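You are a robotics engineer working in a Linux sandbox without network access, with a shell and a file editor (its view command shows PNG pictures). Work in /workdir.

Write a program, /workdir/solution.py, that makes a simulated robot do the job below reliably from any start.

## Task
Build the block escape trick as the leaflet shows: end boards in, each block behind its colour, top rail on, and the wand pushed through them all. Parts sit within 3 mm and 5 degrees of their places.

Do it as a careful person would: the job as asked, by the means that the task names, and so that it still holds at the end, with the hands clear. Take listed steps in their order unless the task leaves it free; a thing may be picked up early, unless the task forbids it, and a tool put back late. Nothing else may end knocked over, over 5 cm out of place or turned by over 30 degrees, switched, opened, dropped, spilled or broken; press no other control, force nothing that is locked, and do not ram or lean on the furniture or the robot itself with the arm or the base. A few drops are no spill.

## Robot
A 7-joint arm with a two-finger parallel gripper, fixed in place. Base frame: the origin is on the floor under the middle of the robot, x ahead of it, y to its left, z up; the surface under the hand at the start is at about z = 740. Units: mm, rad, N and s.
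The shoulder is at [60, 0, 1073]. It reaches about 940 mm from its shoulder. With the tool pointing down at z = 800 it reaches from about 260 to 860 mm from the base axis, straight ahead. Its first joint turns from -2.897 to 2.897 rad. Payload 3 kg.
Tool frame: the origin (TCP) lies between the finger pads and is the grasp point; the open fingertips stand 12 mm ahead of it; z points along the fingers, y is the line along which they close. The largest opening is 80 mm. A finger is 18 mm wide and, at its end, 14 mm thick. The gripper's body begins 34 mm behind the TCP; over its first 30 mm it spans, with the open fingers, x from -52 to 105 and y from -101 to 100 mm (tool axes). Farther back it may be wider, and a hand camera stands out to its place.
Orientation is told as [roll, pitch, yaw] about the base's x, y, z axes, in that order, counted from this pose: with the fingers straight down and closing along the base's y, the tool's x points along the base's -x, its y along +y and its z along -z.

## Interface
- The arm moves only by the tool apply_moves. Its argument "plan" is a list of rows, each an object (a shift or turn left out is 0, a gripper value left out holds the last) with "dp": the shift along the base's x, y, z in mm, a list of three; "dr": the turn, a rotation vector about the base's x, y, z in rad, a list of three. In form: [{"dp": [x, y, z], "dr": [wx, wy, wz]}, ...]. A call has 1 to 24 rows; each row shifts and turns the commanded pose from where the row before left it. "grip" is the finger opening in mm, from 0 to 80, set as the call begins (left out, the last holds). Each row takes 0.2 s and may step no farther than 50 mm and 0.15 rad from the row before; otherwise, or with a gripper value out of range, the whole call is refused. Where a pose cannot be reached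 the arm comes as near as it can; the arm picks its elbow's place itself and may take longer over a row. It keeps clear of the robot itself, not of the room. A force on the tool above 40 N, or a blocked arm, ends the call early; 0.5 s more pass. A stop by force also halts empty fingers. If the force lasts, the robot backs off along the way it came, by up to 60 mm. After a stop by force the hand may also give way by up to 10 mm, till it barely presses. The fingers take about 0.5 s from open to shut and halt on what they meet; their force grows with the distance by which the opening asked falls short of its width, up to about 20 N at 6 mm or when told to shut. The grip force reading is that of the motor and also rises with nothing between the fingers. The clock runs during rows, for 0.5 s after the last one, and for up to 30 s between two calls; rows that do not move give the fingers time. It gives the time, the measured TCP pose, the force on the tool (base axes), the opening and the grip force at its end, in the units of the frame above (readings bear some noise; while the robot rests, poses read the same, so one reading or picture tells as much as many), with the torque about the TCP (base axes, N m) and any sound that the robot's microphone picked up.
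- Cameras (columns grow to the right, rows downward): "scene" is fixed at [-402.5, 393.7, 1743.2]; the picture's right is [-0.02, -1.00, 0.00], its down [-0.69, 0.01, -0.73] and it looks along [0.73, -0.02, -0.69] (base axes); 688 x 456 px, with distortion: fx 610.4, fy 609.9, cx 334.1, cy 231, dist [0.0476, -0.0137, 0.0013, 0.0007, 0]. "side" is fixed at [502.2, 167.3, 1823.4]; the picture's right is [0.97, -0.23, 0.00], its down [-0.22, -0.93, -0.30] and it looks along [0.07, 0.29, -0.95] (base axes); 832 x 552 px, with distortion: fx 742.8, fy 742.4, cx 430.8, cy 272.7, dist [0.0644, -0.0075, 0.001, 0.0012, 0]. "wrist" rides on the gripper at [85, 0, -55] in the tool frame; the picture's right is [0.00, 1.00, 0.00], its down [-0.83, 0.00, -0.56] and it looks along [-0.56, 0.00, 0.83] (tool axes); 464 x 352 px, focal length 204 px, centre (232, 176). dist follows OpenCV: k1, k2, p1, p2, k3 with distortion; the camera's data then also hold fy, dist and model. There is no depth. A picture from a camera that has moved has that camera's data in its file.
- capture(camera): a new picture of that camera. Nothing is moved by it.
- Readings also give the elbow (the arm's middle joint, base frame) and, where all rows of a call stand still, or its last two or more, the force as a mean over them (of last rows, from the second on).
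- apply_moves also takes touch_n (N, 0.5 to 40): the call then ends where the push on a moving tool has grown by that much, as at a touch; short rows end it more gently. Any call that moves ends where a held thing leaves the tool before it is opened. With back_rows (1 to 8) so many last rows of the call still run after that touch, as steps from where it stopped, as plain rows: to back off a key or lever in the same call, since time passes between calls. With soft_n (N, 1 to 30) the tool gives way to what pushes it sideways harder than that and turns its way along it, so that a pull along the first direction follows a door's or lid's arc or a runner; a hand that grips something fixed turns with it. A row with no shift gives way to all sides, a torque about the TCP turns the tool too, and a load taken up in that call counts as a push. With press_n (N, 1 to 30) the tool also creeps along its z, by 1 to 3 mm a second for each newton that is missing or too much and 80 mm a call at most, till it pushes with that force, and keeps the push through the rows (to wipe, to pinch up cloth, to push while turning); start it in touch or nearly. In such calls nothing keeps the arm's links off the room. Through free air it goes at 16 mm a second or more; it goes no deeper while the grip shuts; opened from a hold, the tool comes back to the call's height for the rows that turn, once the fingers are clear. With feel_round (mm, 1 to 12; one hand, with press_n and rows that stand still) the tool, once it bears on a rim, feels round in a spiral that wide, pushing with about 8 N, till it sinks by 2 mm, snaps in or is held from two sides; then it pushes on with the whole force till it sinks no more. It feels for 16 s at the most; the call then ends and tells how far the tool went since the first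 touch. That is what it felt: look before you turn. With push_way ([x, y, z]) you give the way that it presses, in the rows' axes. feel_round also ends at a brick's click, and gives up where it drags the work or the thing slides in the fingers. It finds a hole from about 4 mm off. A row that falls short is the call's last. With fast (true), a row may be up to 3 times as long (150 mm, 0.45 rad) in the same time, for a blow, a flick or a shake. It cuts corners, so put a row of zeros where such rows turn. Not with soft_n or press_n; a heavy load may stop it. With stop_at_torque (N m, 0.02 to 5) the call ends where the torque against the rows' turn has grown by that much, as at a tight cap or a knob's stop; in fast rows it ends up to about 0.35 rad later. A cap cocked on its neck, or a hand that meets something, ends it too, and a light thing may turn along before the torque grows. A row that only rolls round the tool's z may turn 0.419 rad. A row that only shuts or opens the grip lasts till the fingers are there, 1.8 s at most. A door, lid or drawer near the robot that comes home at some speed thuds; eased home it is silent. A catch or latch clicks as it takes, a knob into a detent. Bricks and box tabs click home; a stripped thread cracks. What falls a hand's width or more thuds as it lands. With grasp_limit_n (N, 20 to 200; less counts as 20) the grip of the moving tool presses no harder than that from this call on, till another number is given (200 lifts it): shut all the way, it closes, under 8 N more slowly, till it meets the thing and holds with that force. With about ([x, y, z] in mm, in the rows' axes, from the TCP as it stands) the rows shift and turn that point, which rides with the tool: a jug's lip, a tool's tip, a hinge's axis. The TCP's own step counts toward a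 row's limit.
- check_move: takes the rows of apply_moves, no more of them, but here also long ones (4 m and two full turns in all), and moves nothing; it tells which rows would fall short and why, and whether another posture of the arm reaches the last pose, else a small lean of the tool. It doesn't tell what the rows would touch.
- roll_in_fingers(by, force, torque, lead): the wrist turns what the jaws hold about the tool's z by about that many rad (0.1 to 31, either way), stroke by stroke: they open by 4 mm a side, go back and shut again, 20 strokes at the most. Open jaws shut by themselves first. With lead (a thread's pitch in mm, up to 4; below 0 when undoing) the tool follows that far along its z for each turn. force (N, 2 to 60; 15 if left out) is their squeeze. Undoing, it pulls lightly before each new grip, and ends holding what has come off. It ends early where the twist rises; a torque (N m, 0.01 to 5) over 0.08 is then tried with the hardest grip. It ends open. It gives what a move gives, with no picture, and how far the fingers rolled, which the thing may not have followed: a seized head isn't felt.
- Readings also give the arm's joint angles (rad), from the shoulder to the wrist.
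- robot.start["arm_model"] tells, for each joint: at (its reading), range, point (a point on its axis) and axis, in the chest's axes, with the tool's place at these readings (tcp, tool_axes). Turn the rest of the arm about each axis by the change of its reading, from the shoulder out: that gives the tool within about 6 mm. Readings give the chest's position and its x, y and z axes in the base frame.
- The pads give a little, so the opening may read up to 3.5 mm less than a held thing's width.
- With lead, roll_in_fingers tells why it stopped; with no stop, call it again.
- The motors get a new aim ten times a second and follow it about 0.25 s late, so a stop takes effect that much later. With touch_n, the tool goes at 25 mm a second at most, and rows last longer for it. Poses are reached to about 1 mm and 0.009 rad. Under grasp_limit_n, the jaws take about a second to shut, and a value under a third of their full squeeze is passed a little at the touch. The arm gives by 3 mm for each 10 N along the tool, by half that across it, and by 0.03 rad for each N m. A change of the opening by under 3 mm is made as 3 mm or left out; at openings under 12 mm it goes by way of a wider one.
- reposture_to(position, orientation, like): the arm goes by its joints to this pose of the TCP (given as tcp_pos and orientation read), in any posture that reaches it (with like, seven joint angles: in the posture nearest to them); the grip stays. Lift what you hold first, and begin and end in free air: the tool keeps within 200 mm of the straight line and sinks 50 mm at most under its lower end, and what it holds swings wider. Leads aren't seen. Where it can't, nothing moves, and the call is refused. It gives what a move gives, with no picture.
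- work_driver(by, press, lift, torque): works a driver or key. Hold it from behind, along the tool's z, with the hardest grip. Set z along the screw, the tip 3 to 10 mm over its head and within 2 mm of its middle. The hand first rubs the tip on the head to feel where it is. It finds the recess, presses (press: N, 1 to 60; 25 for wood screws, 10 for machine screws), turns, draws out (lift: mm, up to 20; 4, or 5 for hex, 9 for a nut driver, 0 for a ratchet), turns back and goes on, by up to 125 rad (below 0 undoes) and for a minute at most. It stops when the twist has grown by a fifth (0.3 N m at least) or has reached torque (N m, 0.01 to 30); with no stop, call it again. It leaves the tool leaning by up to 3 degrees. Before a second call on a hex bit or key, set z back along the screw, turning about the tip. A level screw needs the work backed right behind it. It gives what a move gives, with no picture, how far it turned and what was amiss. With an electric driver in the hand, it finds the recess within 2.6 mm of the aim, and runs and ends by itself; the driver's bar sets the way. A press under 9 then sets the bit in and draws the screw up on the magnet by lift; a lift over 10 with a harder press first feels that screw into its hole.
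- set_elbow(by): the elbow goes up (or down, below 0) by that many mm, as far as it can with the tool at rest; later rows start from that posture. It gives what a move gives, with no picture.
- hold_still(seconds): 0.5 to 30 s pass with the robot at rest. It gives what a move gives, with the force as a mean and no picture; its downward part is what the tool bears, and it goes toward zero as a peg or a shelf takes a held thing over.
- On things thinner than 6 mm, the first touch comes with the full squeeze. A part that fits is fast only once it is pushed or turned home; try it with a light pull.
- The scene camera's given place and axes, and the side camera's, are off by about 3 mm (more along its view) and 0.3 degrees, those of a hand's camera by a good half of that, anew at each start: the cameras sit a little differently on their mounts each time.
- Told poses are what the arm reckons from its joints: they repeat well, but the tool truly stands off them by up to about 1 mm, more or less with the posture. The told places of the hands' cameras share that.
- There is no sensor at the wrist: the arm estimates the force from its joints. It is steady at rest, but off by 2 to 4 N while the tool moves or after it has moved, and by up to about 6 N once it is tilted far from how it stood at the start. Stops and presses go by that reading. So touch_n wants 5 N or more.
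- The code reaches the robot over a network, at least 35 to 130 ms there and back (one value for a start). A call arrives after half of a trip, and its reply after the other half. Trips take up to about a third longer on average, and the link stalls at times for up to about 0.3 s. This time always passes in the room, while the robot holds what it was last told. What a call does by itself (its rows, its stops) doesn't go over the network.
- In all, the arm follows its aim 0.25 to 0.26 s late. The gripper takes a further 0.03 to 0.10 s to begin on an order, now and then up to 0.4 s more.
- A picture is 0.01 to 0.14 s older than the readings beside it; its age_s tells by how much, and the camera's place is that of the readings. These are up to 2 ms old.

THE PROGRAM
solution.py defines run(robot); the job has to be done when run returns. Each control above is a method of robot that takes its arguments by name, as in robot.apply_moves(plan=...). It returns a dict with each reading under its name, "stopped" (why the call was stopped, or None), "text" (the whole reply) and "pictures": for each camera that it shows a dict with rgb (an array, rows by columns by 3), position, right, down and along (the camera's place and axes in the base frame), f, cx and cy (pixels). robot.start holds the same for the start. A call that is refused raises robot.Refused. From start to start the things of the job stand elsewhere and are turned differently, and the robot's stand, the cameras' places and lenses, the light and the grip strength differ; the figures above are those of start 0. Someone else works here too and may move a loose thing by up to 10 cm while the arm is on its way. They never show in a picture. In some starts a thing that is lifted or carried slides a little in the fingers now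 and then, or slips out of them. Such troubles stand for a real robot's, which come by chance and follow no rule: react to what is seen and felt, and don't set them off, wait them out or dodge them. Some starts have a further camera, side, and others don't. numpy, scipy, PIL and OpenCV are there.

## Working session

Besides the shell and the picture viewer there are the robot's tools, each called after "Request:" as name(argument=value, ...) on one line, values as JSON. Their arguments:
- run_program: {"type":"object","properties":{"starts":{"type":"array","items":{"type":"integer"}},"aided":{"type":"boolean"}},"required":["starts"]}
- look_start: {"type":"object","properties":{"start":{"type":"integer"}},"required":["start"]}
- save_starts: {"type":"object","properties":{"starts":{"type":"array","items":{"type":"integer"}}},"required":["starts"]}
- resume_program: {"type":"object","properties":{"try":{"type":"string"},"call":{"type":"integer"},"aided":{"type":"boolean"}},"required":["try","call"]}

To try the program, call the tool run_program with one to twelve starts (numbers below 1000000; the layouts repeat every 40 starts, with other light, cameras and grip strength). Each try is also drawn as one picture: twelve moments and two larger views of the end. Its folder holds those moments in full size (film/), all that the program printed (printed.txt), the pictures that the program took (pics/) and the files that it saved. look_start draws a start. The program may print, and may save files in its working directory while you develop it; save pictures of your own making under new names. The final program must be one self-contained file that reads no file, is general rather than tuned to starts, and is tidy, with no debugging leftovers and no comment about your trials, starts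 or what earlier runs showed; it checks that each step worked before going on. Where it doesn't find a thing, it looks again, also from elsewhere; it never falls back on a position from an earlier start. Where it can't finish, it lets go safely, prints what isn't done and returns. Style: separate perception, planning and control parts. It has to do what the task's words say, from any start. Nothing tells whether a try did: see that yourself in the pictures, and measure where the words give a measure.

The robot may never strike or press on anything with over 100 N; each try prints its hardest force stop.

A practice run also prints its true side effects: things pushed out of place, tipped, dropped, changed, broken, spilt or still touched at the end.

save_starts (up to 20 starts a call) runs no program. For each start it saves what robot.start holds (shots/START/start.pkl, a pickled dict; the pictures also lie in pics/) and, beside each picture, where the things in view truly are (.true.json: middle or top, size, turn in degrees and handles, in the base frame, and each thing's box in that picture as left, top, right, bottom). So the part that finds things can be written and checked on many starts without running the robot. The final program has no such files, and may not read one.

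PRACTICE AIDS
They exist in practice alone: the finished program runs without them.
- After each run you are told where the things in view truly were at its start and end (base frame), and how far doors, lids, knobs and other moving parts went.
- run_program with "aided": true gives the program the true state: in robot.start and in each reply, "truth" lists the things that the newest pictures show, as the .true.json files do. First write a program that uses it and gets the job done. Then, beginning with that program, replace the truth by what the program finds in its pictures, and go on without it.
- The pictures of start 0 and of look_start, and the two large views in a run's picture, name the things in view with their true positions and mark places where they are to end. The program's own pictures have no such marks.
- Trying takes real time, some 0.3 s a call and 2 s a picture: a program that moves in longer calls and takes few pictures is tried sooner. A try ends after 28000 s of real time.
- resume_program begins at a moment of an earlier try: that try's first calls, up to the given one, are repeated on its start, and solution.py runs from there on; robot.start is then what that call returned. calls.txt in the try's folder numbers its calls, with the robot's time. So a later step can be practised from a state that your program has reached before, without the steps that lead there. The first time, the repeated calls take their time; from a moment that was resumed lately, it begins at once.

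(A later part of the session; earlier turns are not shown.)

```bash
cd /workdir; cat src/40_control.py
```

```text
# ======================================================================================
# Control
# ======================================================================================

TOUCH = 7.0
WAND_SLACK = 1.2
NUDGES = [(0, 0), (0, 0), (1, 0), (-1, 0), (0, 1), (0, -1), (1, 1), (-1, -1), (1, -1), (-1, 1)]


class Setback(Exception):
    """A step went wrong in a way that a new look and a new try may mend."""


class Trouble(Exception):
    """The job cannot be finished."""


class Arm:
    """The robot's controls, in terms of poses."""

    def __init__(self, robot):
        self.robot = robot
        self.read(robot.start)
        self.aim = self.pose

    def read(self, reply):
        self.pose = tool_pose(reply['tcp_pos'], *reply['orientation'][::-1])
        self.gap, self.joints = reply['finger_gap'], reply['joint angles']

    def call(self, control, **arguments):
        """Runs a control that moves, and tells whether it ran to its end."""
        try:
            reply = control(**arguments)
        except self.robot.Refused as refusal:
            raise Setback(f'a move was refused ({refusal})') from refusal
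        self.read(reply)
        done = not reply['stopped'] and 'out of reach' not in reply['text']
        if not done:
            self.aim = self.pose
        return done

    def follow(self, poses, step=48.0, **options):
        """Goes through the poses in straight lines; tells whether it got to the last."""
        rows = []
        for pose in poses:
            move, spin = difference(self.aim, pose)
            count = int(max(np.linalg.norm(move) / step, np.linalg.norm(spin) / 0.145)) + 1
            rows += [{'dp': (move / count).tolist(), 'dr': (spin / count).tolist()}] * count
            self.aim = pose
        return all(self.call(self.robot.apply_moves, plan=rows[k:k + 24], **options) for k in range(0, len(rows), 24))

    def feel(self, pose):
        """Goes slowly towards a pose, and stops at a touch."""
        return self.follow([pose], step=5.0, touch_n=TOUCH)

    def settle(self, goal, back, lever):
        """Takes out the error across the way back, also that of a point as far from the tool as the lever."""
        for _ in range(3):
            move, spin = difference(self.pose, goal)
            move -= back * (move @ back)
            if np.linalg.norm(move) + lever * np.linalg.norm(spin) < 0.8:
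                break
            aim = displaced(self.aim, 0.6 * move, 0.6 * spin)
            self.follow([moved(aim, 4 * back), aim])

    def grip(self, gap):
        self.follow([self.aim] * 3, grip=float(gap))

    def holds(self, width):
        return -5.0 < self.gap - width < 3.0

    def raise_elbow(self):
        if abs(self.joints[2]) > 0.6:
            self.call(self.robot.set_elbow, by=400)

    def picture(self):
        return self.robot.capture(camera='wrist')['pictures']['wrist']


class Builder:
    """Does the job, step by step, and checks each step."""

    def __init__(self, robot):
        start = robot.start
        self.arm, self.scene, self.load = Arm(robot), Scene(), None
        chest = frame(*start['chest axes'], start['chest position'])
        self.planner = Planner(self.scene, Reach(start['arm_model'], chest, self.arm.pose))
        self.heading = heading_of(start['pictures']['scene'])

    # ---------------------------------------------------------------- moving and looking

    def move(self, poses, **options):
        if not self.arm.follow(poses, **options):
            if not self.has_slipped():
                self.planner.failed.append(poses[-1])
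            raise Setback('the arm was stopped on its way')

    def travel(self, goal, gap=None):
        path = self.planner.path(self.arm.aim, goal, max(gap or 0, self.arm.gap), self.load)
        if path is None:
            self.planner.failed.append(goal)
            raise Setback('there is no clear way')
        self.move([*path, goal], **({'grip': float(gap)} if gap else {}))

    def look(self, held=Boxes()):
        if self.load:
            self.load.thing.pose = self.load.pose(self.arm.pose)
        return View(self.arm.picture(), self.arm.pose, self.arm.gap, self.scene.mount, self.scene.cast, held)

    def look_at(self, target, distance, yaws, slant=32 * DEG):
        """Views of a target, with the camera facing about these ways."""
        views = []
        for yaw in yaws:
            pose = self.planner.viewpoint(target, distance, yaw, slant, self.load)
            if pose is not None:
                self.travel(pose)
                views.append(self.look(self.load.solids() if self.load else Boxes()))
        return views

    def has_slipped(self):
        return self.load is not None and not self.arm.holds(self.load.grasp['width'])

    def persist(self, action, *arguments, tries=4):
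        """Runs an action till it goes through without a setback."""
        for _ in range(tries):
            try:
                return action(*arguments)
            except Setback as setback:
                reason = setback
                with contextlib.suppress(Setback):
                    self.recover()
        raise Trouble(reason)

    def recover(self):
        """Notes a load that has slipped out, and brings the hand up into the open."""
        arm = self.arm
        if self.has_slipped():
            self.load.thing.lose(self.load.pose(arm.pose)[:3, 3])
            self.load = None
        elif self.load and self.load.thing.seat:
            self.let_go(self.load.thing.pose)
        if arm.aim[2, 3] < CRUISE - 30:
            arm.feel(moved(arm.aim, (CRUISE - 30 - arm.aim[2, 3]) * Z))
        arm.raise_elbow()

    # ---------------------------------------------------------------- finding the things

    def survey(self):
        """Looks over the table from above, and finds the large things."""
        scene = self.scene
        self.move([moved(self.arm.aim, max(SURVEY_CLEAR - self.arm.aim[2, 3], 0) * Z)])
        views = []
        for sweep in survey_sweeps(self.heading):
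            for pose in sweep:
                self.travel(pose)
                views.append(self.look())
            scene.take_overview(views)
            if all([thing.pose is not None or scene.locate(thing, views) for thing in scene.furniture]):
                break
        if scene.plinth.pose is None:
            raise Trouble('the plinth was not found')

    def calibrate(self):
        """Looks at the plinth from all sides, to learn its place and how the camera sits on the hand."""
        scene = self.scene
        centre = scene.plinth.pose[:3, 3]
        views = self.look_at(centre, 170, outward(centre) + np.array([2, 1, 0, -1]) * QUARTER)
        if not scene.calibrate(views):
            self.hunt(scene.plinth)
            raise Setback('the plinth is not where it was seen')
        for thing in scene.furniture[1:]:
            if thing.pose is not None:
                scene.adopt(thing, [thing.pose], scene.overview + views)

    def find_parts(self):
        scene = self.scene
        for tray, parts in ((scene.wand_tray, scene.parts[-2:]), (scene.block_tray, scene.parts[:-2])):
            centre = (scene.plinth if tray.pose is None else tray).pose[:3, 3]
            sides = outward(centre) + np.array([-45, 45]) * DEG
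            views = scene.overview if tray is scene.wand_tray else self.look_at(centre, 230, sides)
            for part in parts:
                part.lose(centre)
                scene.locate(part, views, centre, 60 if tray is scene.wand_tray else 140)
        self.find_lost_parts()

    def find_lost_parts(self):
        for part in self.scene.parts:
            if part.pose is None:
                self.hunt(part)
                part.seat = self.scene.seat_of(part) if part.places else None

    def hunt(self, thing):
        """Looks for a thing round where it was last known to be, then farther and farther off."""
        scene = self.scene
        last = thing.whereabouts if thing.pose is None else thing.pose[:2, 3]
        tiles = sorted(workplace(190), key=lambda tile: np.linalg.norm(tile - last))
        twist = np.clip(polar(self.arm.aim)[3] / DEG - 40, -90, 20)
        for turned, centre in [(0, last), (90, last)] + [(45, tile) for tile in tiles[:14]]:
            sides = outward(centre) + (np.array([0, 80]) + twist + turned) * DEG
            views = self.look_at(np.append(centre, TABLE + 15), 180 + thing.shape.radius, sides)
            scene.refresh([scene.block_tray, scene.wand_tray] + scene.loose(thing, self.load and self.load.thing), views)
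            if views and scene.locate(thing, views, centre):
                return
        raise Trouble(f'the {thing.name} was not found')

    def sight_load(self, view):
        if self.has_slipped():
            raise Setback(f'the {self.load.thing.name} slipped out')
        if self.scene.track_held(self.load.thing, view):
            self.load.grasp['pose'] = inverse(self.load.thing.pose) @ view.tool

    def check(self, parts, views):
        """Notes which of the parts the views show in their places."""
        scene = self.scene
        for part in parts:
            if scene.track(part, views):
                part.seat = scene.seat_of(part)
            else:
                part.lose(part.pose[:3, 3])

    def inspect(self, parts):
        """Checks the parts from both sides of the plinth."""
        plinth = self.scene.plinth
        sides = yaw_of(plinth.pose) + np.array([-1, 1]) * QUARTER
        nearest_first = sorted(sides, key=lambda side: abs(wrap(side - yaw_of(self.arm.aim @ TOOL_DOWN))))
        views = self.look_at(plinth.pose[:3, 3] + BLOCK_Z * Z, 190, nearest_first, slant=45 * DEG)
        if not self.scene.track_plinth(views):
            self.hunt(plinth)
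        self.check(parts, views)

    # ---------------------------------------------------------------- taking hold

    def approach(self, thing, plan):
        """Brings the open hand in front of a grasp that was planned on a look from there; returns that plan."""
        scene = self.scene
        for looks in range(5):
            chosen = plan(thing, self.arm.aim)
            if chosen is None:
                return None
            standoff = thing.pose @ chosen[0]['pose'] @ shift(z=-STANDOFF)
            distance, angle = apart(standoff, self.arm.aim)
            if looks and distance < 20 and angle < 12 * DEG:
                return chosen
            self.travel(standoff, chosen[1])
            view = self.look()
            if not scene.track(thing, [view]):
                thing.lose(thing.pose[:3, 3])
                raise Setback(f'the {thing.name} is not where it was')
            scene.refresh(scene.loose(thing), [view])
        raise Setback(f'the {thing.name} could not be made out well')

    def seize(self, thing, grasp, gap):
        tool = thing.pose @ grasp['pose']
        standoff = tool @ shift(z=-STANDOFF)
        self.move([standoff, tool @ shift(z=-30)], step=25.0, grip=float(gap))
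        self.arm.feel(tool)
        if apart(self.arm.pose, tool)[0] < 2.5:
            self.arm.grip(0)
            if self.arm.holds(grasp['width']):
                self.load = Load(thing, grasp)
                self.load.allow_for(inverse(tool) @ self.arm.pose)
                return
            self.arm.grip(gap)
        self.planner.failed.append(tool)
        self.arm.follow([standoff], step=15.0)
        raise Setback(f'the {thing.name} could not be gripped')

    def fetch(self, thing, direct):
        """Takes up a part; tells whether there was a grasp for it."""
        chosen = self.approach(thing, lambda part, hand: self.planner.grasp(part, hand, direct))
        if chosen:
            self.seize(thing, *chosen)
            thing.views = []
            raised = moved(self.arm.aim, LIFT * Z)
            self.move([moved(self.arm.aim, 15 * Z)], step=8.0)
            self.move([raised], step=15.0)
        return bool(chosen)

    # ---------------------------------------------------------------- setting down

    def present(self, places):
        """Brings the load in front of one of the places; returns it, and the tool's pose for letting go there."""
        scene, thing, plinth_found = self.scene, self.load.thing, False
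        for looks in range(6):
            thing.pose = self.load.pose(self.arm.pose)
            chosen = self.planner.place(self.load, places)
            if chosen is None:
                return None
            place, goal = chosen
            hover = moved(goal, place.back * place.hover)
            distance, angle = apart(hover, self.arm.aim)
            if looks and distance < 15 and angle < 10 * DEG:
                return chosen
            plinth_in_doubt = place.back[2] < 0.5
            if plinth_found or not plinth_in_doubt:
                self.travel(hover)
                view = self.look()
                self.sight_load(view)
                plinth_in_doubt = place.anchor and not scene.track_plinth([view])
            if plinth_in_doubt and not plinth_found:
                self.hunt(scene.plinth)
                plinth_found = True
        raise Setback(f'the {thing.name} does not keep still in the fingers')

    def insert(self, place, goal):
        """Guides the load into its place, and makes sure that it went all the way."""
        arm, back, thing = self.arm, place.back, self.load.thing
        across = np.cross(back, place.pose[:3, 1]), place.pose[:3, 1]
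        if place.anchor:
            goal = moved(goal, (2.0 if thing.shape is WAND else 1.0) * np.dot(NUDGES[place.misses % len(NUDGES)], across))
        hover, mouth = moved(goal, back * place.hover), moved(goal, back * (place.entry + 3))
        self.move([hover])
        if arm.feel(mouth):
            if place.anchor:
                arm.settle(mouth, back, thing.shape.radius * 0.7)
            arm.feel(moved(arm.aim, -back * (place.entry + 3 + 2.5 * back[2])))
        if self.has_slipped():
            raise Setback(f'the {thing.name} slipped out')
        short = (arm.pose - goal)[:3, 3] @ back
        if short > (30 if thing.shape is WAND else 2.2 if place.anchor else 8):
            place.misses += 1
            arm.follow([hover], step=12.0)
            raise Setback(f'the {thing.name} did not go in')

    def let_go(self, like):
        """Opens the fingers and backs off; the thing is taken to lie as it was held."""
        load, self.load = self.load, None
        load.thing.pose = load.thing.shape.nearest(load.pose(self.arm.pose), like)
        load.thing.views = []
        self.arm.grip(load.grasp['width'] + RELEASE)
        self.move([self.arm.aim @ shift(z=-back) for back in (8, 20, 40, STANDOFF)])

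    def deliver(self, direct):
        """Sets the load in its place or, where that cannot be done with this grasp, on a spare place."""
        scene, thing = self.scene, self.load.thing
        chosen = self.present(thing.places) if direct else None
        if chosen is None:
            spare = self.planner.spare_place(thing, self.load.grasp[None], 0)
            chosen = spare and self.present([spare[0]])
        if chosen is None:
            raise Setback(f'there is nowhere to set the {thing.name} down')
        place = chosen[0]
        self.insert(*chosen)
        self.let_go(place.pose)
        if place.anchor:
            thing.seat, thing.pose = place, scene.in_holes(scene.wand_offset()) if thing is scene.wand else place.pose
            views = [self.look()]
            scene.track_plinth(views)
            self.check([thing], views)
        else:
            Ground().settle(thing.shape, thing.pose[None])

    def push_wand(self):
        """Takes the wand by its free end and pushes it farther in."""
        scene, wand = self.scene, self.scene.wand
        chosen = self.approach(wand, self.planner.stroke)
        if chosen is None:
            wand.lose(wand.pose[:3, 3])
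            raise Setback('there is no way to take hold of the wand')
        grasp, gap, way = chosen
        self.seize(wand, grasp, gap)
        level = WAND.nearest(scene.in_holes(scene.wand_offset()), wand.pose) @ grasp['pose']
        self.arm.feel(level)
        self.arm.feel(moved(level, way))
        self.let_go(wand.pose)
        wand.pose = scene.in_holes(scene.wand_offset())

    # ---------------------------------------------------------------- the steps of the job

    def is_done(self, part):
        return part.seat is not None and (part is not self.scene.wand or abs(self.scene.wand_offset()) < WAND_SLACK)

    def carry_on(self, thing):
        """Takes a part one move nearer to its place, or first moves a part that is in its way."""
        if not self.load and not self.fetch(thing, direct=True):
            other = self.planner.hindrance(thing, self.arm.aim)
            if other is None or not self.fetch(other, direct=False):
                thing.lose(thing.pose[:3, 3])
                raise Setback(f'there is no way to take hold of the {thing.name}')
        self.deliver(direct=self.load.thing is thing)

    def install(self, thing):
        for _ in range(12):
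            self.find_lost_parts()
            if self.is_done(thing):
                return
            if thing.seat:
                self.push_wand()
            else:
                self.carry_on(thing)
        raise Trouble(f'the {thing.name} could not be brought to its place')

    def assemble(self, steps, inspected):
        """Does the steps in their order, till a look from the sides shows the inspected parts in their places."""
        for _ in range(4):
            for step in steps:
                while waiting := [part for part in step if not self.is_done(part)]:
                    easy = (p for p in waiting if p.pose is not None and self.planner.grasp(p, self.arm.aim, indirect=False))
                    self.persist(self.install, next(easy, waiting[0]) if len(waiting) > 1 else waiting[0], tries=16)
            self.persist(self.inspect, inspected)
            if all(map(self.is_done, inspected)):
                return
        raise Trouble('the parts do not stay in their places')

    def build(self):
        scene = self.scene
        self.persist(self.survey)
        self.persist(self.calibrate)
        self.persist(self.find_parts)
        steps = assign_places(scene)
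        self.assemble(steps[:-2], scene.parts[:-2])
        self.assemble(steps, scene.parts[-4:])

    def give_up(self):
        """Sets down what the hand holds, on a spare place or else right below, and lifts the hand clear."""
        if self.load:
            with contextlib.suppress(Trouble):
                self.persist(lambda: self.load and self.deliver(direct=False), tries=2)
        with contextlib.suppress(Setback):
            if self.load:
                self.arm.feel(moved(self.arm.aim, (TABLE + 12 - self.arm.aim[2, 3]) * Z))
                self.let_go(self.load.thing.pose)
            self.recover()


def run(robot):
    builder = Builder(robot)
    try:
        builder.build()
    except Trouble as trouble:
        builder.give_up()
        missing = [part.name for part in builder.scene.parts if not builder.is_done(part)]
        print(f'Not finished: {trouble}. Not in place: {", ".join(missing) or "none that is known"}.')
```

```bash
cd /workdir; ls dev runs shots | head -120; cat dev/hook.py dev/vis.py dev/ed.py dev/summ.py
```

```text
dev:
base.py
cal0.npy
cal0.py
collect.py
colours.pkl
crops.py
dims.py
ed.py
exp_near.py
hook.py
hueplot.py
hues.pkl
hues.py
insstat.py
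layouts.pkl
layouts.py
m010.npy
meas1.py
mont.py
mount5.npy
mount5b.npy
pics.py
plantest.py
sol.py
sol_old.py
summ.py
t1.py
t10.py
t11.py
t12.py
t13.py
t2.py
t3.py
t4.py
t5.py
t6.py
t7.py
t8.py
t9.py
top.py
u.py
vis.py

runs:
003_start5
004_start5
005_start5
006_start5
007_start5
008_start40
008_start41
008_start42
008_start43
008_start44
008_start46
008_start47
008_start48
008_start49
008_start51
008_start54
008_start62
009_start5
010_start5
011_start0
011_start5
012_start0
012_start11
012_start14
012_start22
012_start23
012_start37

shots:
0
1
10
11
12
13
14
15
16
17
18
19
2
20
21
22
23
24
25
26
27
28
29
3
30
31
32
33
34
35
36
37
38
39
4
5
6
7
8
9
# ---- development hook: logs calls, views and estimates against the truth
import pickle, time, traceback, json
np.set_printoptions(precision=1, suppress=True, linewidth=200)
LOG = dict(views=[], events=[], calls=[])
STATE = dict(truth={}, clock=0.0, n=0, pic=0)
NAMES = {'plinth': 'weighted plinth', 'wand': 'black wand', 'basket': 'washing basket', 'leaflet': 'block escape leaflet'}
LINES = []


def say(*a):
    LINES.append(' '.join(map(str, (f"[{STATE['clock']:.0f}s c{STATE['n']} p{STATE['pic']}]", *a))))


class Proxy:
    def __init__(self, robot):
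        self.robot = robot

    def __getattr__(self, name):
        target = getattr(self.robot, name)
        if name in ('start', 'Refused'):
            return target

        def call(**k):
            r = target(**k)
            STATE['n'] += 1
            STATE['clock'] = r.get('clock', STATE['clock'])
            if name == 'capture':
                STATE['pic'] += 1
                STATE['raw'] = r['pictures']['wrist']
                STATE['truth'] = r.get('truth') or []
            else:
                STATE['reply'] = r
                LOG['calls'].append((STATE['n'], name, k, {q: v for q, v in r.items() if q not in ('pictures', 'truth')}))
                if (r['stopped'] and 'as was asked' not in str(r['stopped'])) or 'out of reach' in r['text']:
                    say('   STOP', r['stopped'], [l[:160] for l in r['text'].split('\n') if 'reach' in l], r['tcp_pos'], r['force'], r['finger_gap'], r['joint angles'])
                heard = [l for l in r['text'].split('\n') if 'sound' in l or 'thud' in l]
                if heard:
                    say('   SOUND', heard)
            return r
        return call


def off_truth(thing):
    ts = [t for t in STATE['truth'] or [] if t['name'] == NAMES.get(thing.name, thing.name)]
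    if not ts or thing.pose is None:
        return ''
    t = min(ts, key=lambda t: np.linalg.norm(np.array(t['centre']) - thing.pose[:3, 3]))
    return f"err {thing.pose[:3, 3] - t['centre']} {wrap(yaw_of(thing.pose) - t.get('yaw', 0) * DEG, np.pi) / DEG:.1f}" + (f" tilt{t['tilt']}" if t.get('tilt', 0) > 2 else '')


def rel(a, b):
    m, s = difference(np.eye(4), inverse(a) @ b)
    return f'{m} {s / DEG}'


def wrap_method(cls, name, after=None, before=None):
    inner = getattr(cls, name)

    def outer(self, *a, **k):
        ctx = before(self, *a, **k) if before else None
        try:
            r = inner(self, *a, **k)
        except Setback as e:
            if not getattr(e, 'told', False):
                say('SETBACK in', name, ':', e, STATE.get('feel') if name in ('insert', 'seize') else ''); e.told = True
            if name == 'insert':
                event('miss', self.load and self.load.thing, place=a[0].pose, goal=a[1], misses=a[0].misses - 1, at=STATE['felt'])
            raise
        if after:
            after(self, r, ctx, *a, **k)
        return r
    setattr(cls, name, outer)


def event(kind, thing, **k):
    LOG['events'].append(dict(kind=kind, pic=STATE['pic'], call=STATE['n'], name=thing and thing.name, pose=thing and thing.pose is not None and thing.pose.copy(), **k))


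def qual(sc, t, views):
    if t.pose is None:
        return ''
    s = Sighting(t.shape, t.pose, views, sc.blockers(t))
    return 'q%.0f/%.2f' % (s.gain, s.quality)


def after_look(b, v, ctx, *a):
    v.n = STATE['pic']
    LOG['views'].append(dict(n=v.n, call=STATE['n'], pic=STATE['raw'], tool=v.tool, gap=b.arm.gap, mount=b.scene.mount, cast=b.scene.cast, truth=STATE['truth'],
                             poses=[(t.name, None if t.pose is None else t.pose.copy(), t.seat is not None) for t in b.scene.furniture + b.scene.parts],
                             load=b.load and (b.load.thing.name, b.load.grasp['pose'].copy())))


def desc(T):
    p = polar(T); return 'r%.0f tw%.0f p%.0f ro%.0f' % (p[0], p[3] / DEG, p[4] / DEG, p[5] / DEG)


def after_feel(a, r, c, pose):
    STATE['feel'] = f"felt {rel(pose, a.pose)} {STATE['reply']['force']} gap {a.gap}"; STATE['felt'] = a.pose


wrap_method(Builder, 'look', after_look)
wrap_method(Arm, 'feel', after_feel)
wrap_method(Scene, 'locate', lambda sc, r, c, t, views, *a, **k: say('locate', t.name, r, t.pose[:3, 3] if r else '', qual(sc, t, views) if r else '', off_truth(t) if r else ''))
wrap_method(Scene, 'calibrate', lambda sc, r, c, views: say('calibrate', r, rel(np.eye(4), sc.mount), off_truth(sc.plinth)))
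wrap_method(Scene, 'track', lambda sc, r, c, t, v: (event('track', t), say('  track', t.name, r, rel(c, t.pose), qual(sc, t, v), off_truth(t), ('SEAT ' + rel(t.seat.pose, t.shape.nearest(t.pose, t.seat.pose))) if t.seat and t.shape is not WAND else 'OFFSET %.1f' % sc.wand_offset() if t.seat else '')), lambda sc, t, v: t.pose)
wrap_method(Scene, 'track_held', lambda sc, r, c, t, v: (event('held', t), say('  held', t.name, r, rel(c, t.pose), qual(sc, t, [v]), off_truth(t))), lambda sc, t, v: t.pose)
wrap_method(Scene, 'track_plinth', lambda sc, r, c, v: (event('plinth', sc.plinth), say('  plinth', r, rel(c, sc.plinth.pose), 'q%.2f' % sc.sight_assembly(sc.assembly(), sc.plinth.pose, v).quality, off_truth(sc.plinth))), lambda sc, v: sc.plinth.pose)
wrap_method(Builder, 'seize', lambda b, r, c, t, g, gap: say('SEIZE', t.name, f"w{g['width']:.0f} gap{gap:.0f} at", g['pose'][:3, 3], desc(b.arm.pose), 'read', b.arm.gap, 'off', rel(g['pose'], b.load.grasp['pose'])))
wrap_method(Builder, 'insert', lambda b, r, c, place, goal: (event('in', b.load.thing, place=place.pose, goal=goal, misses=place.misses, at=b.arm.pose, spare=not place.anchor), say('INSERT', desc(goal), 'spare' if not place.anchor else 'mouth ' + STATE.get('mouth', ''), 'end', rel(place.pose, b.load.thing.shape.nearest(b.load.pose(b.arm.pose), place.pose)), STATE['reply']['stopped'] and 'touch', STATE['reply']['force'])))
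wrap_method(Arm, 'settle', lambda a, r, c, goal, back, lever: STATE.update(mouth=f"{c[0]} -> {rel(goal, a.pose)} n{STATE['n'] - c[1]}"), lambda a, goal, back, lever: (rel(goal, a.pose), STATE['n']))
wrap_method(Builder, 'hunt', None, lambda b, t: say('HUNT', t.name))
wrap_method(Builder, 'inspect', None, lambda b, t: say('INSPECT'))
wrap_method(Builder, 'push_wand', lambda b, r, c: say('PUSHED to %.1f' % b.scene.wand_offset(), STATE['feel']))
for _n in ('travel', 'move', 'approach', 'present', 'check', 'deliver', 'carry_on', 'calibrate'):
    wrap_method(Builder, _n)
_run = run


def run(robot):
    t0 = time.process_time()
    try:
        _run(Proxy(robot))
    except BaseException:
        say('CRASH', traceback.format_exc())
        raise
    finally:
        say('cpu', round(time.process_time() - t0))
        pickle.dump(LOG, open('log.pkl', 'wb'))
        open('hook.txt', 'w').write('\n'.join(LINES) + '\n')
import sys; sys.path.insert(0,'/workdir/dev')
import json, pickle, glob, re
from sol import *
def old(d,n,gap=80,mount=np.eye(4)):
    j=json.load(open(f'{d}/pics/{n:03d}_wrist.json')); j['rgb']=cv2.imread(f'{d}/pics/{n:03d}_wrist.png')[:,:,::-1].copy()
    cam=frame(j['right'],j['down'],j['along'],j['position']); tool=cam@inverse(CAMERA_MOUNT)
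    return View(j,tool,gap,mount)
def tpose(t): return upright(*t['centre'],t['yaw']*DEG)
def image(v,gain=1.3,k=4):
    im=np.clip(v.light**(1/2.2)*255*gain,0,255).astype(np.uint8)[:,:,::-1]
    return cv2.resize(im,None,fx=k,fy=k,interpolation=cv2.INTER_CUBIC)
def overlay(v,shape,pose,im=None,k=4,gain=1.3,col=(0,255,255),blockers=Boxes()):
    if im is None: im=image(v,gain,k)
    c=Contour(shape,pose,v,blockers,2)
    for p in c.pixels: cv2.circle(im,tuple(np.round(((p+0.5)*k-0.5)*16).astype(int).tolist()),16,col,-1,cv2.LINE_AA,4)
    return im,c
def crop(v,shape,pose,size=400,gain=1.3,blockers=Boxes(),text=''):
    px=v.project(shape.solids.at(pose).corners()); px=np.clip(px,0,v.size); lo,hi=px.min(0),px.max(0)
    m=(lo+hi)/2; h=max((hi-lo).max()/2*1.25,12); k=size/(2*h)
    M=np.array([[k,0,size/2-k*m[0]],[0,k,size/2-k*m[1]]])
    im=cv2.warpAffine(np.clip(v.light**(1/2.2)*255*gain,0,255).astype(np.uint8)[:,:,::-1].copy(),M,(size,size),flags=cv2.INTER_CUBIC)
    c=Contour(shape,pose,v,blockers,2)
    for p in c.pixels: cv2.circle(im,tuple(np.round((M@[*p,1])*16).astype(int).tolist()),20,(0,255,255),-1,cv2.LINE_AA,4)
    cv2.putText(im,text,(3,14),0,0.5,(255,255,255),1)
    return im
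def sheet(ims,cols,out='/workdir/v/m.png'):
    ims=list(ims)
    while len(ims)%cols: ims.append(ims[0]*0)
    cv2.imwrite(out,np.vstack([np.hstack(ims[r:r+cols]) for r in range(0,len(ims),cols)]))
np.set_printoptions(precision=2,suppress=True,linewidth=170)
def dataset(which=None):
    for f in sorted(glob.glob('/workdir/runs/008_*/log.pkl')):
        s=int(re.search(r'start(\d+)',f).group(1))
        if which and s not in which: continue
        d=pickle.load(open(f,'rb')); T={}
        for l in d['log']:
            for k,t in enumerate(l['truth']):
                n=t['name']
                if 'yaw' not in t: continue
                if n=='end board': n+=str(k%2)
                T[n]=tpose(t)
        yield s,[(l['tag'],View(l['pic'],l['tool'],l['gap'],np.eye(4))) for l in d['log'] if l['cam']=='wrist'],T
def truth(T,n):
    P=T[n].copy()
    if 'tray' in n or 'basket' in n or 'leaflet' in n: P[2,3]=TABLE
    if 'leaflet' in n: P=P@shift(y=-96.5)
    return P
SH={'weighted plinth':PLINTH,'block tray':BLOCK_TRAY,'wand tray':WAND_TRAY,'washing basket':BASKET,'block escape leaflet':LEAFLET,'end board0':BOARD,'end board1':BOARD,'top rail':RAIL,'black wand':WAND,**{c+' block':s for c,s in BLOCKS.items()}}
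def solids(T,names):
    b=Boxes()
    for n in names: b=b+SH[n].solids.at(truth(T,n))
    return b
def runlog(d):
    d=glob.glob(f'/workdir/runs/{d}*')[0] if not d.startswith('/') else d
    return {e['n']:e for e in pickle.load(open(d+'/log.pkl','rb'))['views']}
def lview(e): return View(e['pic'],e['tool'],e['gap'],e['mount'],e['cast'])
def lscene(e):
    sc=Scene(); sc.mount,sc.cast=e['mount'],e['cast']
    for t,(n,p,s) in zip(sc.furniture+sc.parts,e['poses']): t.pose=p
    if e['load']:
        c=[t for t in sc.parts if t.name==e['load'][0]]
        P=e['tool']@inverse(e['load'][1])
        t=c[0] if len(c)==1 else min(c,key=lambda t:[s for n,p,s in e['poses']][(sc.furniture+sc.parts).index(t)]*1e4+apart(t.pose,P)[0])
        t.pose=P; sc.held=t
    return sc
G,SH,PE,SC,PL,CO=['/workdir/src/'+n for n in ('10_geometry.py','15_shapes.py','20_perception.py','25_scene.py','30_planning.py','40_control.py')]
def sub(f,a,b):
    s=open(f).read(); assert s.count(a)==1,(f,a,s.count(a)); open(f,'w').write(s.replace(a,b))
def between(f,a,b,new):
    s=open(f).read(); assert s.count(a)==1,(f,a,s.count(a)); i=s.index(a); j=s.index(b,i) if b else len(s); open(f,'w').write(s[:i]+new+s[j:])
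import sys,glob,re
for d in sorted(glob.glob(f'/workdir/runs/{sys.argv[1]}*')):
    try: L=open(d+'/hook.txt').read().split('\n')
    except Exception: print(d,'no log'); continue
    print('==',d.split('/')[-1],L[-2], open(d+'/printed.txt').read().strip()[-200:])
    for i,l in enumerate(L):
        if re.search(r'SETBACK|STOP|CRASH|False|spare|SOUND|Error',l) or ('HUNT' in l and 'plinth' not in l): print('  ',re.sub(r' +',' ',l)[:int(sys.argv[2]) if len(sys.argv)>2 else 170])
```

```bash
cd /workdir; cat dev/plantest.py dev/t12.py dev/t8.py dev/insstat.py build.sh
```

```text
from vis import *
import time
L=pickle.load(open('/workdir/dev/layouts.pkl','rb'))
def make(s):
    T,st=L[s]; sc=Scene()
    m={'weighted plinth':sc.plinth,'block tray':sc.block_tray,'wand tray':sc.wand_tray,'washing basket':sc.basket,'block escape leaflet':sc.leaflet,'end board0':sc.boards[0],'end board1':sc.boards[1],'top rail':sc.rail,'black wand':sc.wand,**{c+' block':t for c,t in sc.blocks.items()}}
    for n,t in m.items():
        if n in T: t.pose=T[n].copy()
    home=tool_pose(st['tcp_pos'],*st['orientation'][::-1])
    chest=frame(*st['chest axes'],st['chest position'])
    sc.leaflet.pose[2,3]=TABLE
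    sc.bare_table=lambda places,radius: np.ones(len(places),bool)
    return sc,Planner(sc,Reach(st['arm_model'],chest,home)),home
def desc(T):
    p=polar(T); return 'r%.0f tw%.0f p%.0f ro%.0f'%(p[0],p[3]/DEG,p[4]/DEG,p[5]/DEG)
ORDER=['green','red','yellow','purple','orange','blue']
def sim(s,setup=None):
    sc,pl,hand=make(s); out=[]
    sc.dot_colours=lambda:ORDER
    steps=assign_places(sc)
    if setup: setup(sc)
    def move(t,hand,direct=True):
        t0=time.process_time()
        g=pl.grasp(t,hand,direct)
        if g is None: return None
        grasp,gap=g; tool=t.pose@grasp['pose']
        p1=pl.path(hand,tool@shift(z=-STANDOFF),gap,None)
        load=Load(t,grasp)
        pp=pl.place(load,t.places) if direct else None; spare=pp is None
        if spare: pp=pl.place(load,[pl.spare_place(t,grasp[None],0)[0]])
        place,goal=pp
        p2=pl.path(moved(tool,45*Z),moved(goal,place.back*place.hover),grasp['width'],load)
        t.pose=place.pose; t.seat=None if spare else place
        out.append(f"  {t.name:13s} {'SPARE' if spare else ''} w{grasp['width']:.0f} gap{gap:.0f} at{grasp['pose'][:3,3].round()} pick {desc(tool)} place {desc(goal)} {place.local[0,3]:.0f} paths {None if p1 is None else len(p1)} {None if p2 is None else len(p2)} t={time.process_time()-t0:.1f}")
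        return goal@shift(z=-STANDOFF)
    for step in steps:
        step=[t for t in step if t.seat is None]
        while step:
            t=step[0] if len(step)==1 else next((t for t in step if pl.grasp(t,hand,indirect=False)),step[0])
            step.remove(t)
            for k in range(4):
                h=move(t,hand)
                if h is None:
                    o=pl.hindrance(t,hand)
                    if o is None: out.append(f'  {t.name}: NO GRASP'); t.seat=t.places[0]; t.pose=t.seat.pose; break
                    out.append('  HINDRANCE '+o.name); h=move(o,hand,False)
                hand=h
                if t.seat: break
            else: out.append('  LOOP '+t.name)
    t=sc.wand; t.pose=moved(t.pose,-2*Z)
    for k in range(5):
        r=pl.stroke(t,hand)
        if r is None: out.append('  wand NO STROKE'); break
        grasp,gap,sh=r; tool=t.pose@grasp['pose']; p1=pl.path(hand,tool@shift(z=-STANDOFF),gap,None)
        t.pose=moved(t.pose,sh); hand=moved(tool,sh)@shift(z=-STANDOFF); o=(inverse(sc.plinth.pose)@t.pose)[0,3]
        out.append(f"     wand stroke gap{gap:.0f} at{grasp['pose'][:3,3].round()} {desc(tool)} to {o:.0f} path {None if p1 is None else len(p1)}")
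        if abs(o)<0.5: break
    return out
if __name__=='__main__':
    for s in map(int,sys.argv[1:]):
        print(s); print('\n'.join(sim(s)),flush=True)
from vis import *
import time
def tb(e): return [upright(*t['centre'],t['yaw']*DEG) for t in e['truth'] if t['name']=='end board' and t.get('tilt',0)<3]
def desc(sc,t,p,vs):
    bl=sc.blockers(t); s=sc.polish(t,p,vs,bl); return s
rows=[]
for d in sorted(glob.glob('/workdir/runs/01[12]_*/log.pkl')):
    run=d.split('/')[-2]; L=runlog(run)
    pairs=[(9,10)]+([(n,n+1) for n in (17,45,47,49,51,53,55,57,59,61,63,65,67,69,71,73,75,77,79,81)] if run=='012_start11' else [])
    for ns in pairs:
        e=L[ns[1]+1 if ns==(9,10) else ns[1]]; sc=lscene(e); vs=[lview(L[n]) for n in ns]
        T=[]
        for n in ns:
            for p in tb(L[n]):
                if not any(apart(p,q)[0]<5 for q in T): T.append(p)
        v=vs[1]; ray=v.pose[:3,:3]@[0,-.15,1]; c=v.eye+ray*(755-v.eye[2])/ray[2]
        if ns==(9,10): c=sc.block_tray.pose[:3,3]
        t=sc.boards[0]; out=''
        for i,p in enumerate(T):
            if np.linalg.norm(p[:2,3]-c[:2])>150: continue
            sc.boards[1].pose=T[1-i] if len(T)>1 else None; t.pose=None
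            s=desc(sc,t,p,vs); out+=' T g%.0f q%.2f m%.2f'%(s.gain,s.quality,s.match)
        sc.boards[0].pose,sc.boards[1].pose=(T+[None,None])[:2]
        ph=Thing('phantom',BOARD); sc.parts.append(ph); t0=time.time()
        poses=resting_poses(BOARD,disc(c,140,5),7,BOARD.rests); g=Ground(sc.solids(ph)); g.settle(BOARD,poses)
        b=search(BOARD,poses,5,vs,ground=g)
        for p in b[:3]:
            s=desc(sc,ph,p,vs); out+=' | F g%.0f q%.2f m%.2f d%.0f up%.1f'%(s.gain,s.quality,s.match,min([apart(s.pose,q)[0] for q in T]+[999]),abs(s.pose[2,2]))
        print(run[4:],ns,out,'%.1f'%(time.time()-t0),flush=True)
from vis import *
import time
def whole(sc,e):
    mem=[sc.plinth]+[t for t,(n,p,s) in zip(sc.furniture+sc.parts,e['poses']) if s]
    return mem,joined([(t.shape,inverse(sc.plinth.pose)@t.pose) for t in mem],16,0.2)
def mview(e):
    sc=lscene(e); held=sc.held.shape.solids.at(inverse(e['load'][1])) if e['load'] else Boxes()
    return View(e['pic'],e['tool'],e['gap'],e['mount'],e['cast'],held)
def rt(W,P,vs,bl):
    g,s=rate(W,P[None],vs,0.5,blockers=bl+W.solids.at(P).grown(-0.6)); return g[0]/max(s[0],15),s[0]
if __name__=='__main__':
  for run in ('011_start0','011_start5'):
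    L=runlog(run)
    for n in sorted(L):
        e=L[n]
        if n<11 or n>60: continue
        sc=lscene(e); mem,W=whole(sc,e); v=mview(e); P=sc.plinth.pose
        bl=sc.solids(*mem,sc.block_tray,sc.wand_tray,getattr(sc,'held',None)).grown(-.3)
        q,s=rt(W,P,[v],bl)
        if s>40: print(run,n,len(mem),'q%.2f s%.0f'%(q,s),'moved',np.array([rt(W,P@shift(*d),[v],bl)[0] for d in ((5,0,0),(-12,0,0),(0,5,0),(25,10,0))]))
  L=runlog('011_start0')
  for ns in ((54,55),(56,57),(58,59),(60,61)):
    e=L[ns[-1]]; sc=lscene(e); vs=[mview(L[n]) for n in ns]; P=sc.plinth.pose.copy(); mem,W=whole(sc,e); t0=time.time()
    poses=resting_poses(W,disc(P[:2,3]+(37,-45),140,16),1.4*16,W.rests)
    b=search(W,poses,16,vs)
    for p in b[:3]: print(ns,np.array(apart(p,P)),rt(W,p,vs,Boxes()),time.time()-t0)
from vis import *
rows=[]
for d in sorted(glob.glob(f'/workdir/runs/{sys.argv[1]}*/log.pkl')):
    LL=pickle.load(open(d,'rb')); V={e['n']:e for e in LL['views']}; E=LL['events']
    for i,e in enumerate(E):
        if e['kind'] not in('in','miss') or e.get('spare') or not e['name'] or sys.argv[2] not in e['name']: continue
        held=[x for x in E[:i] if x['kind']=='held'][-1]; pl=[x for x in E[:i] if x['kind']=='plinth'][-1]; v=V[held['pic']]
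        g=inverse(held['pose'])@v['tool']; part=e['at']@inverse(g)
        def err(name,P):
            ts=[t for t in v['truth'] if t['name']==name]
            return min((P[:3,3]-t['centre'] for t in ts),key=np.linalg.norm) if ts else np.full(3,np.nan)
        eb=err(e['name'],held['pose']); ep=err('weighted plinth',pl['pose'])
        A=v['tool'][:3,:3]@TOOL_DOWN[:3,:3]   # x = way the camera faces
        if held['pic']!=pl['pic']: continue
        off=(part[:3,3]-e['place'][:3,3])@A
        rows.append((e['kind']=='in',*off[:2],*(eb@A),*(ep@A),abs(A[:,0]@e['place'][:3,0]),wrap(yaw_of(part)-yaw_of(e['place']),np.pi)/DEG))
        if len(sys.argv)>3: print(d.split('/')[-2][4:],e['name'][:6],e['kind'],e['misses'],'aimed',off[:2].round(1),'eb',(eb@A).round(1),'ep',(ep@A).round(1),'true',(off-eb@A+ep@A)[:2].round(1),'yaw%.1f'%rows[-1][-1])
R=np.array(rows); print(len(R),'in',R[:,0].mean()); print('mean eb,ep',np.nanmean(R[:,3:9],0),'sd',np.nanstd(R[:,3:9],0))
for k in (1,0): print(k,'aimed mean',R[R[:,0]==k,1:3].mean(0),'sd',R[R[:,0]==k,1:3].std(0))
#!/bin/bash
cd /workdir
python3 - "$@" <<'P'
import sys, glob
parts=[open(f).read().strip('\n') for f in sorted(glob.glob('src/*.py'))]
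open('dev/sol.py','w').write('\n\n\n'.join(parts)+'\n')
parts+=[open(f).read().strip('\n') for f in sys.argv[1:]]
open('solution.py','w').write('\n\n\n'.join(parts)+'\n')
P
python3 -m py_compile solution.py
```

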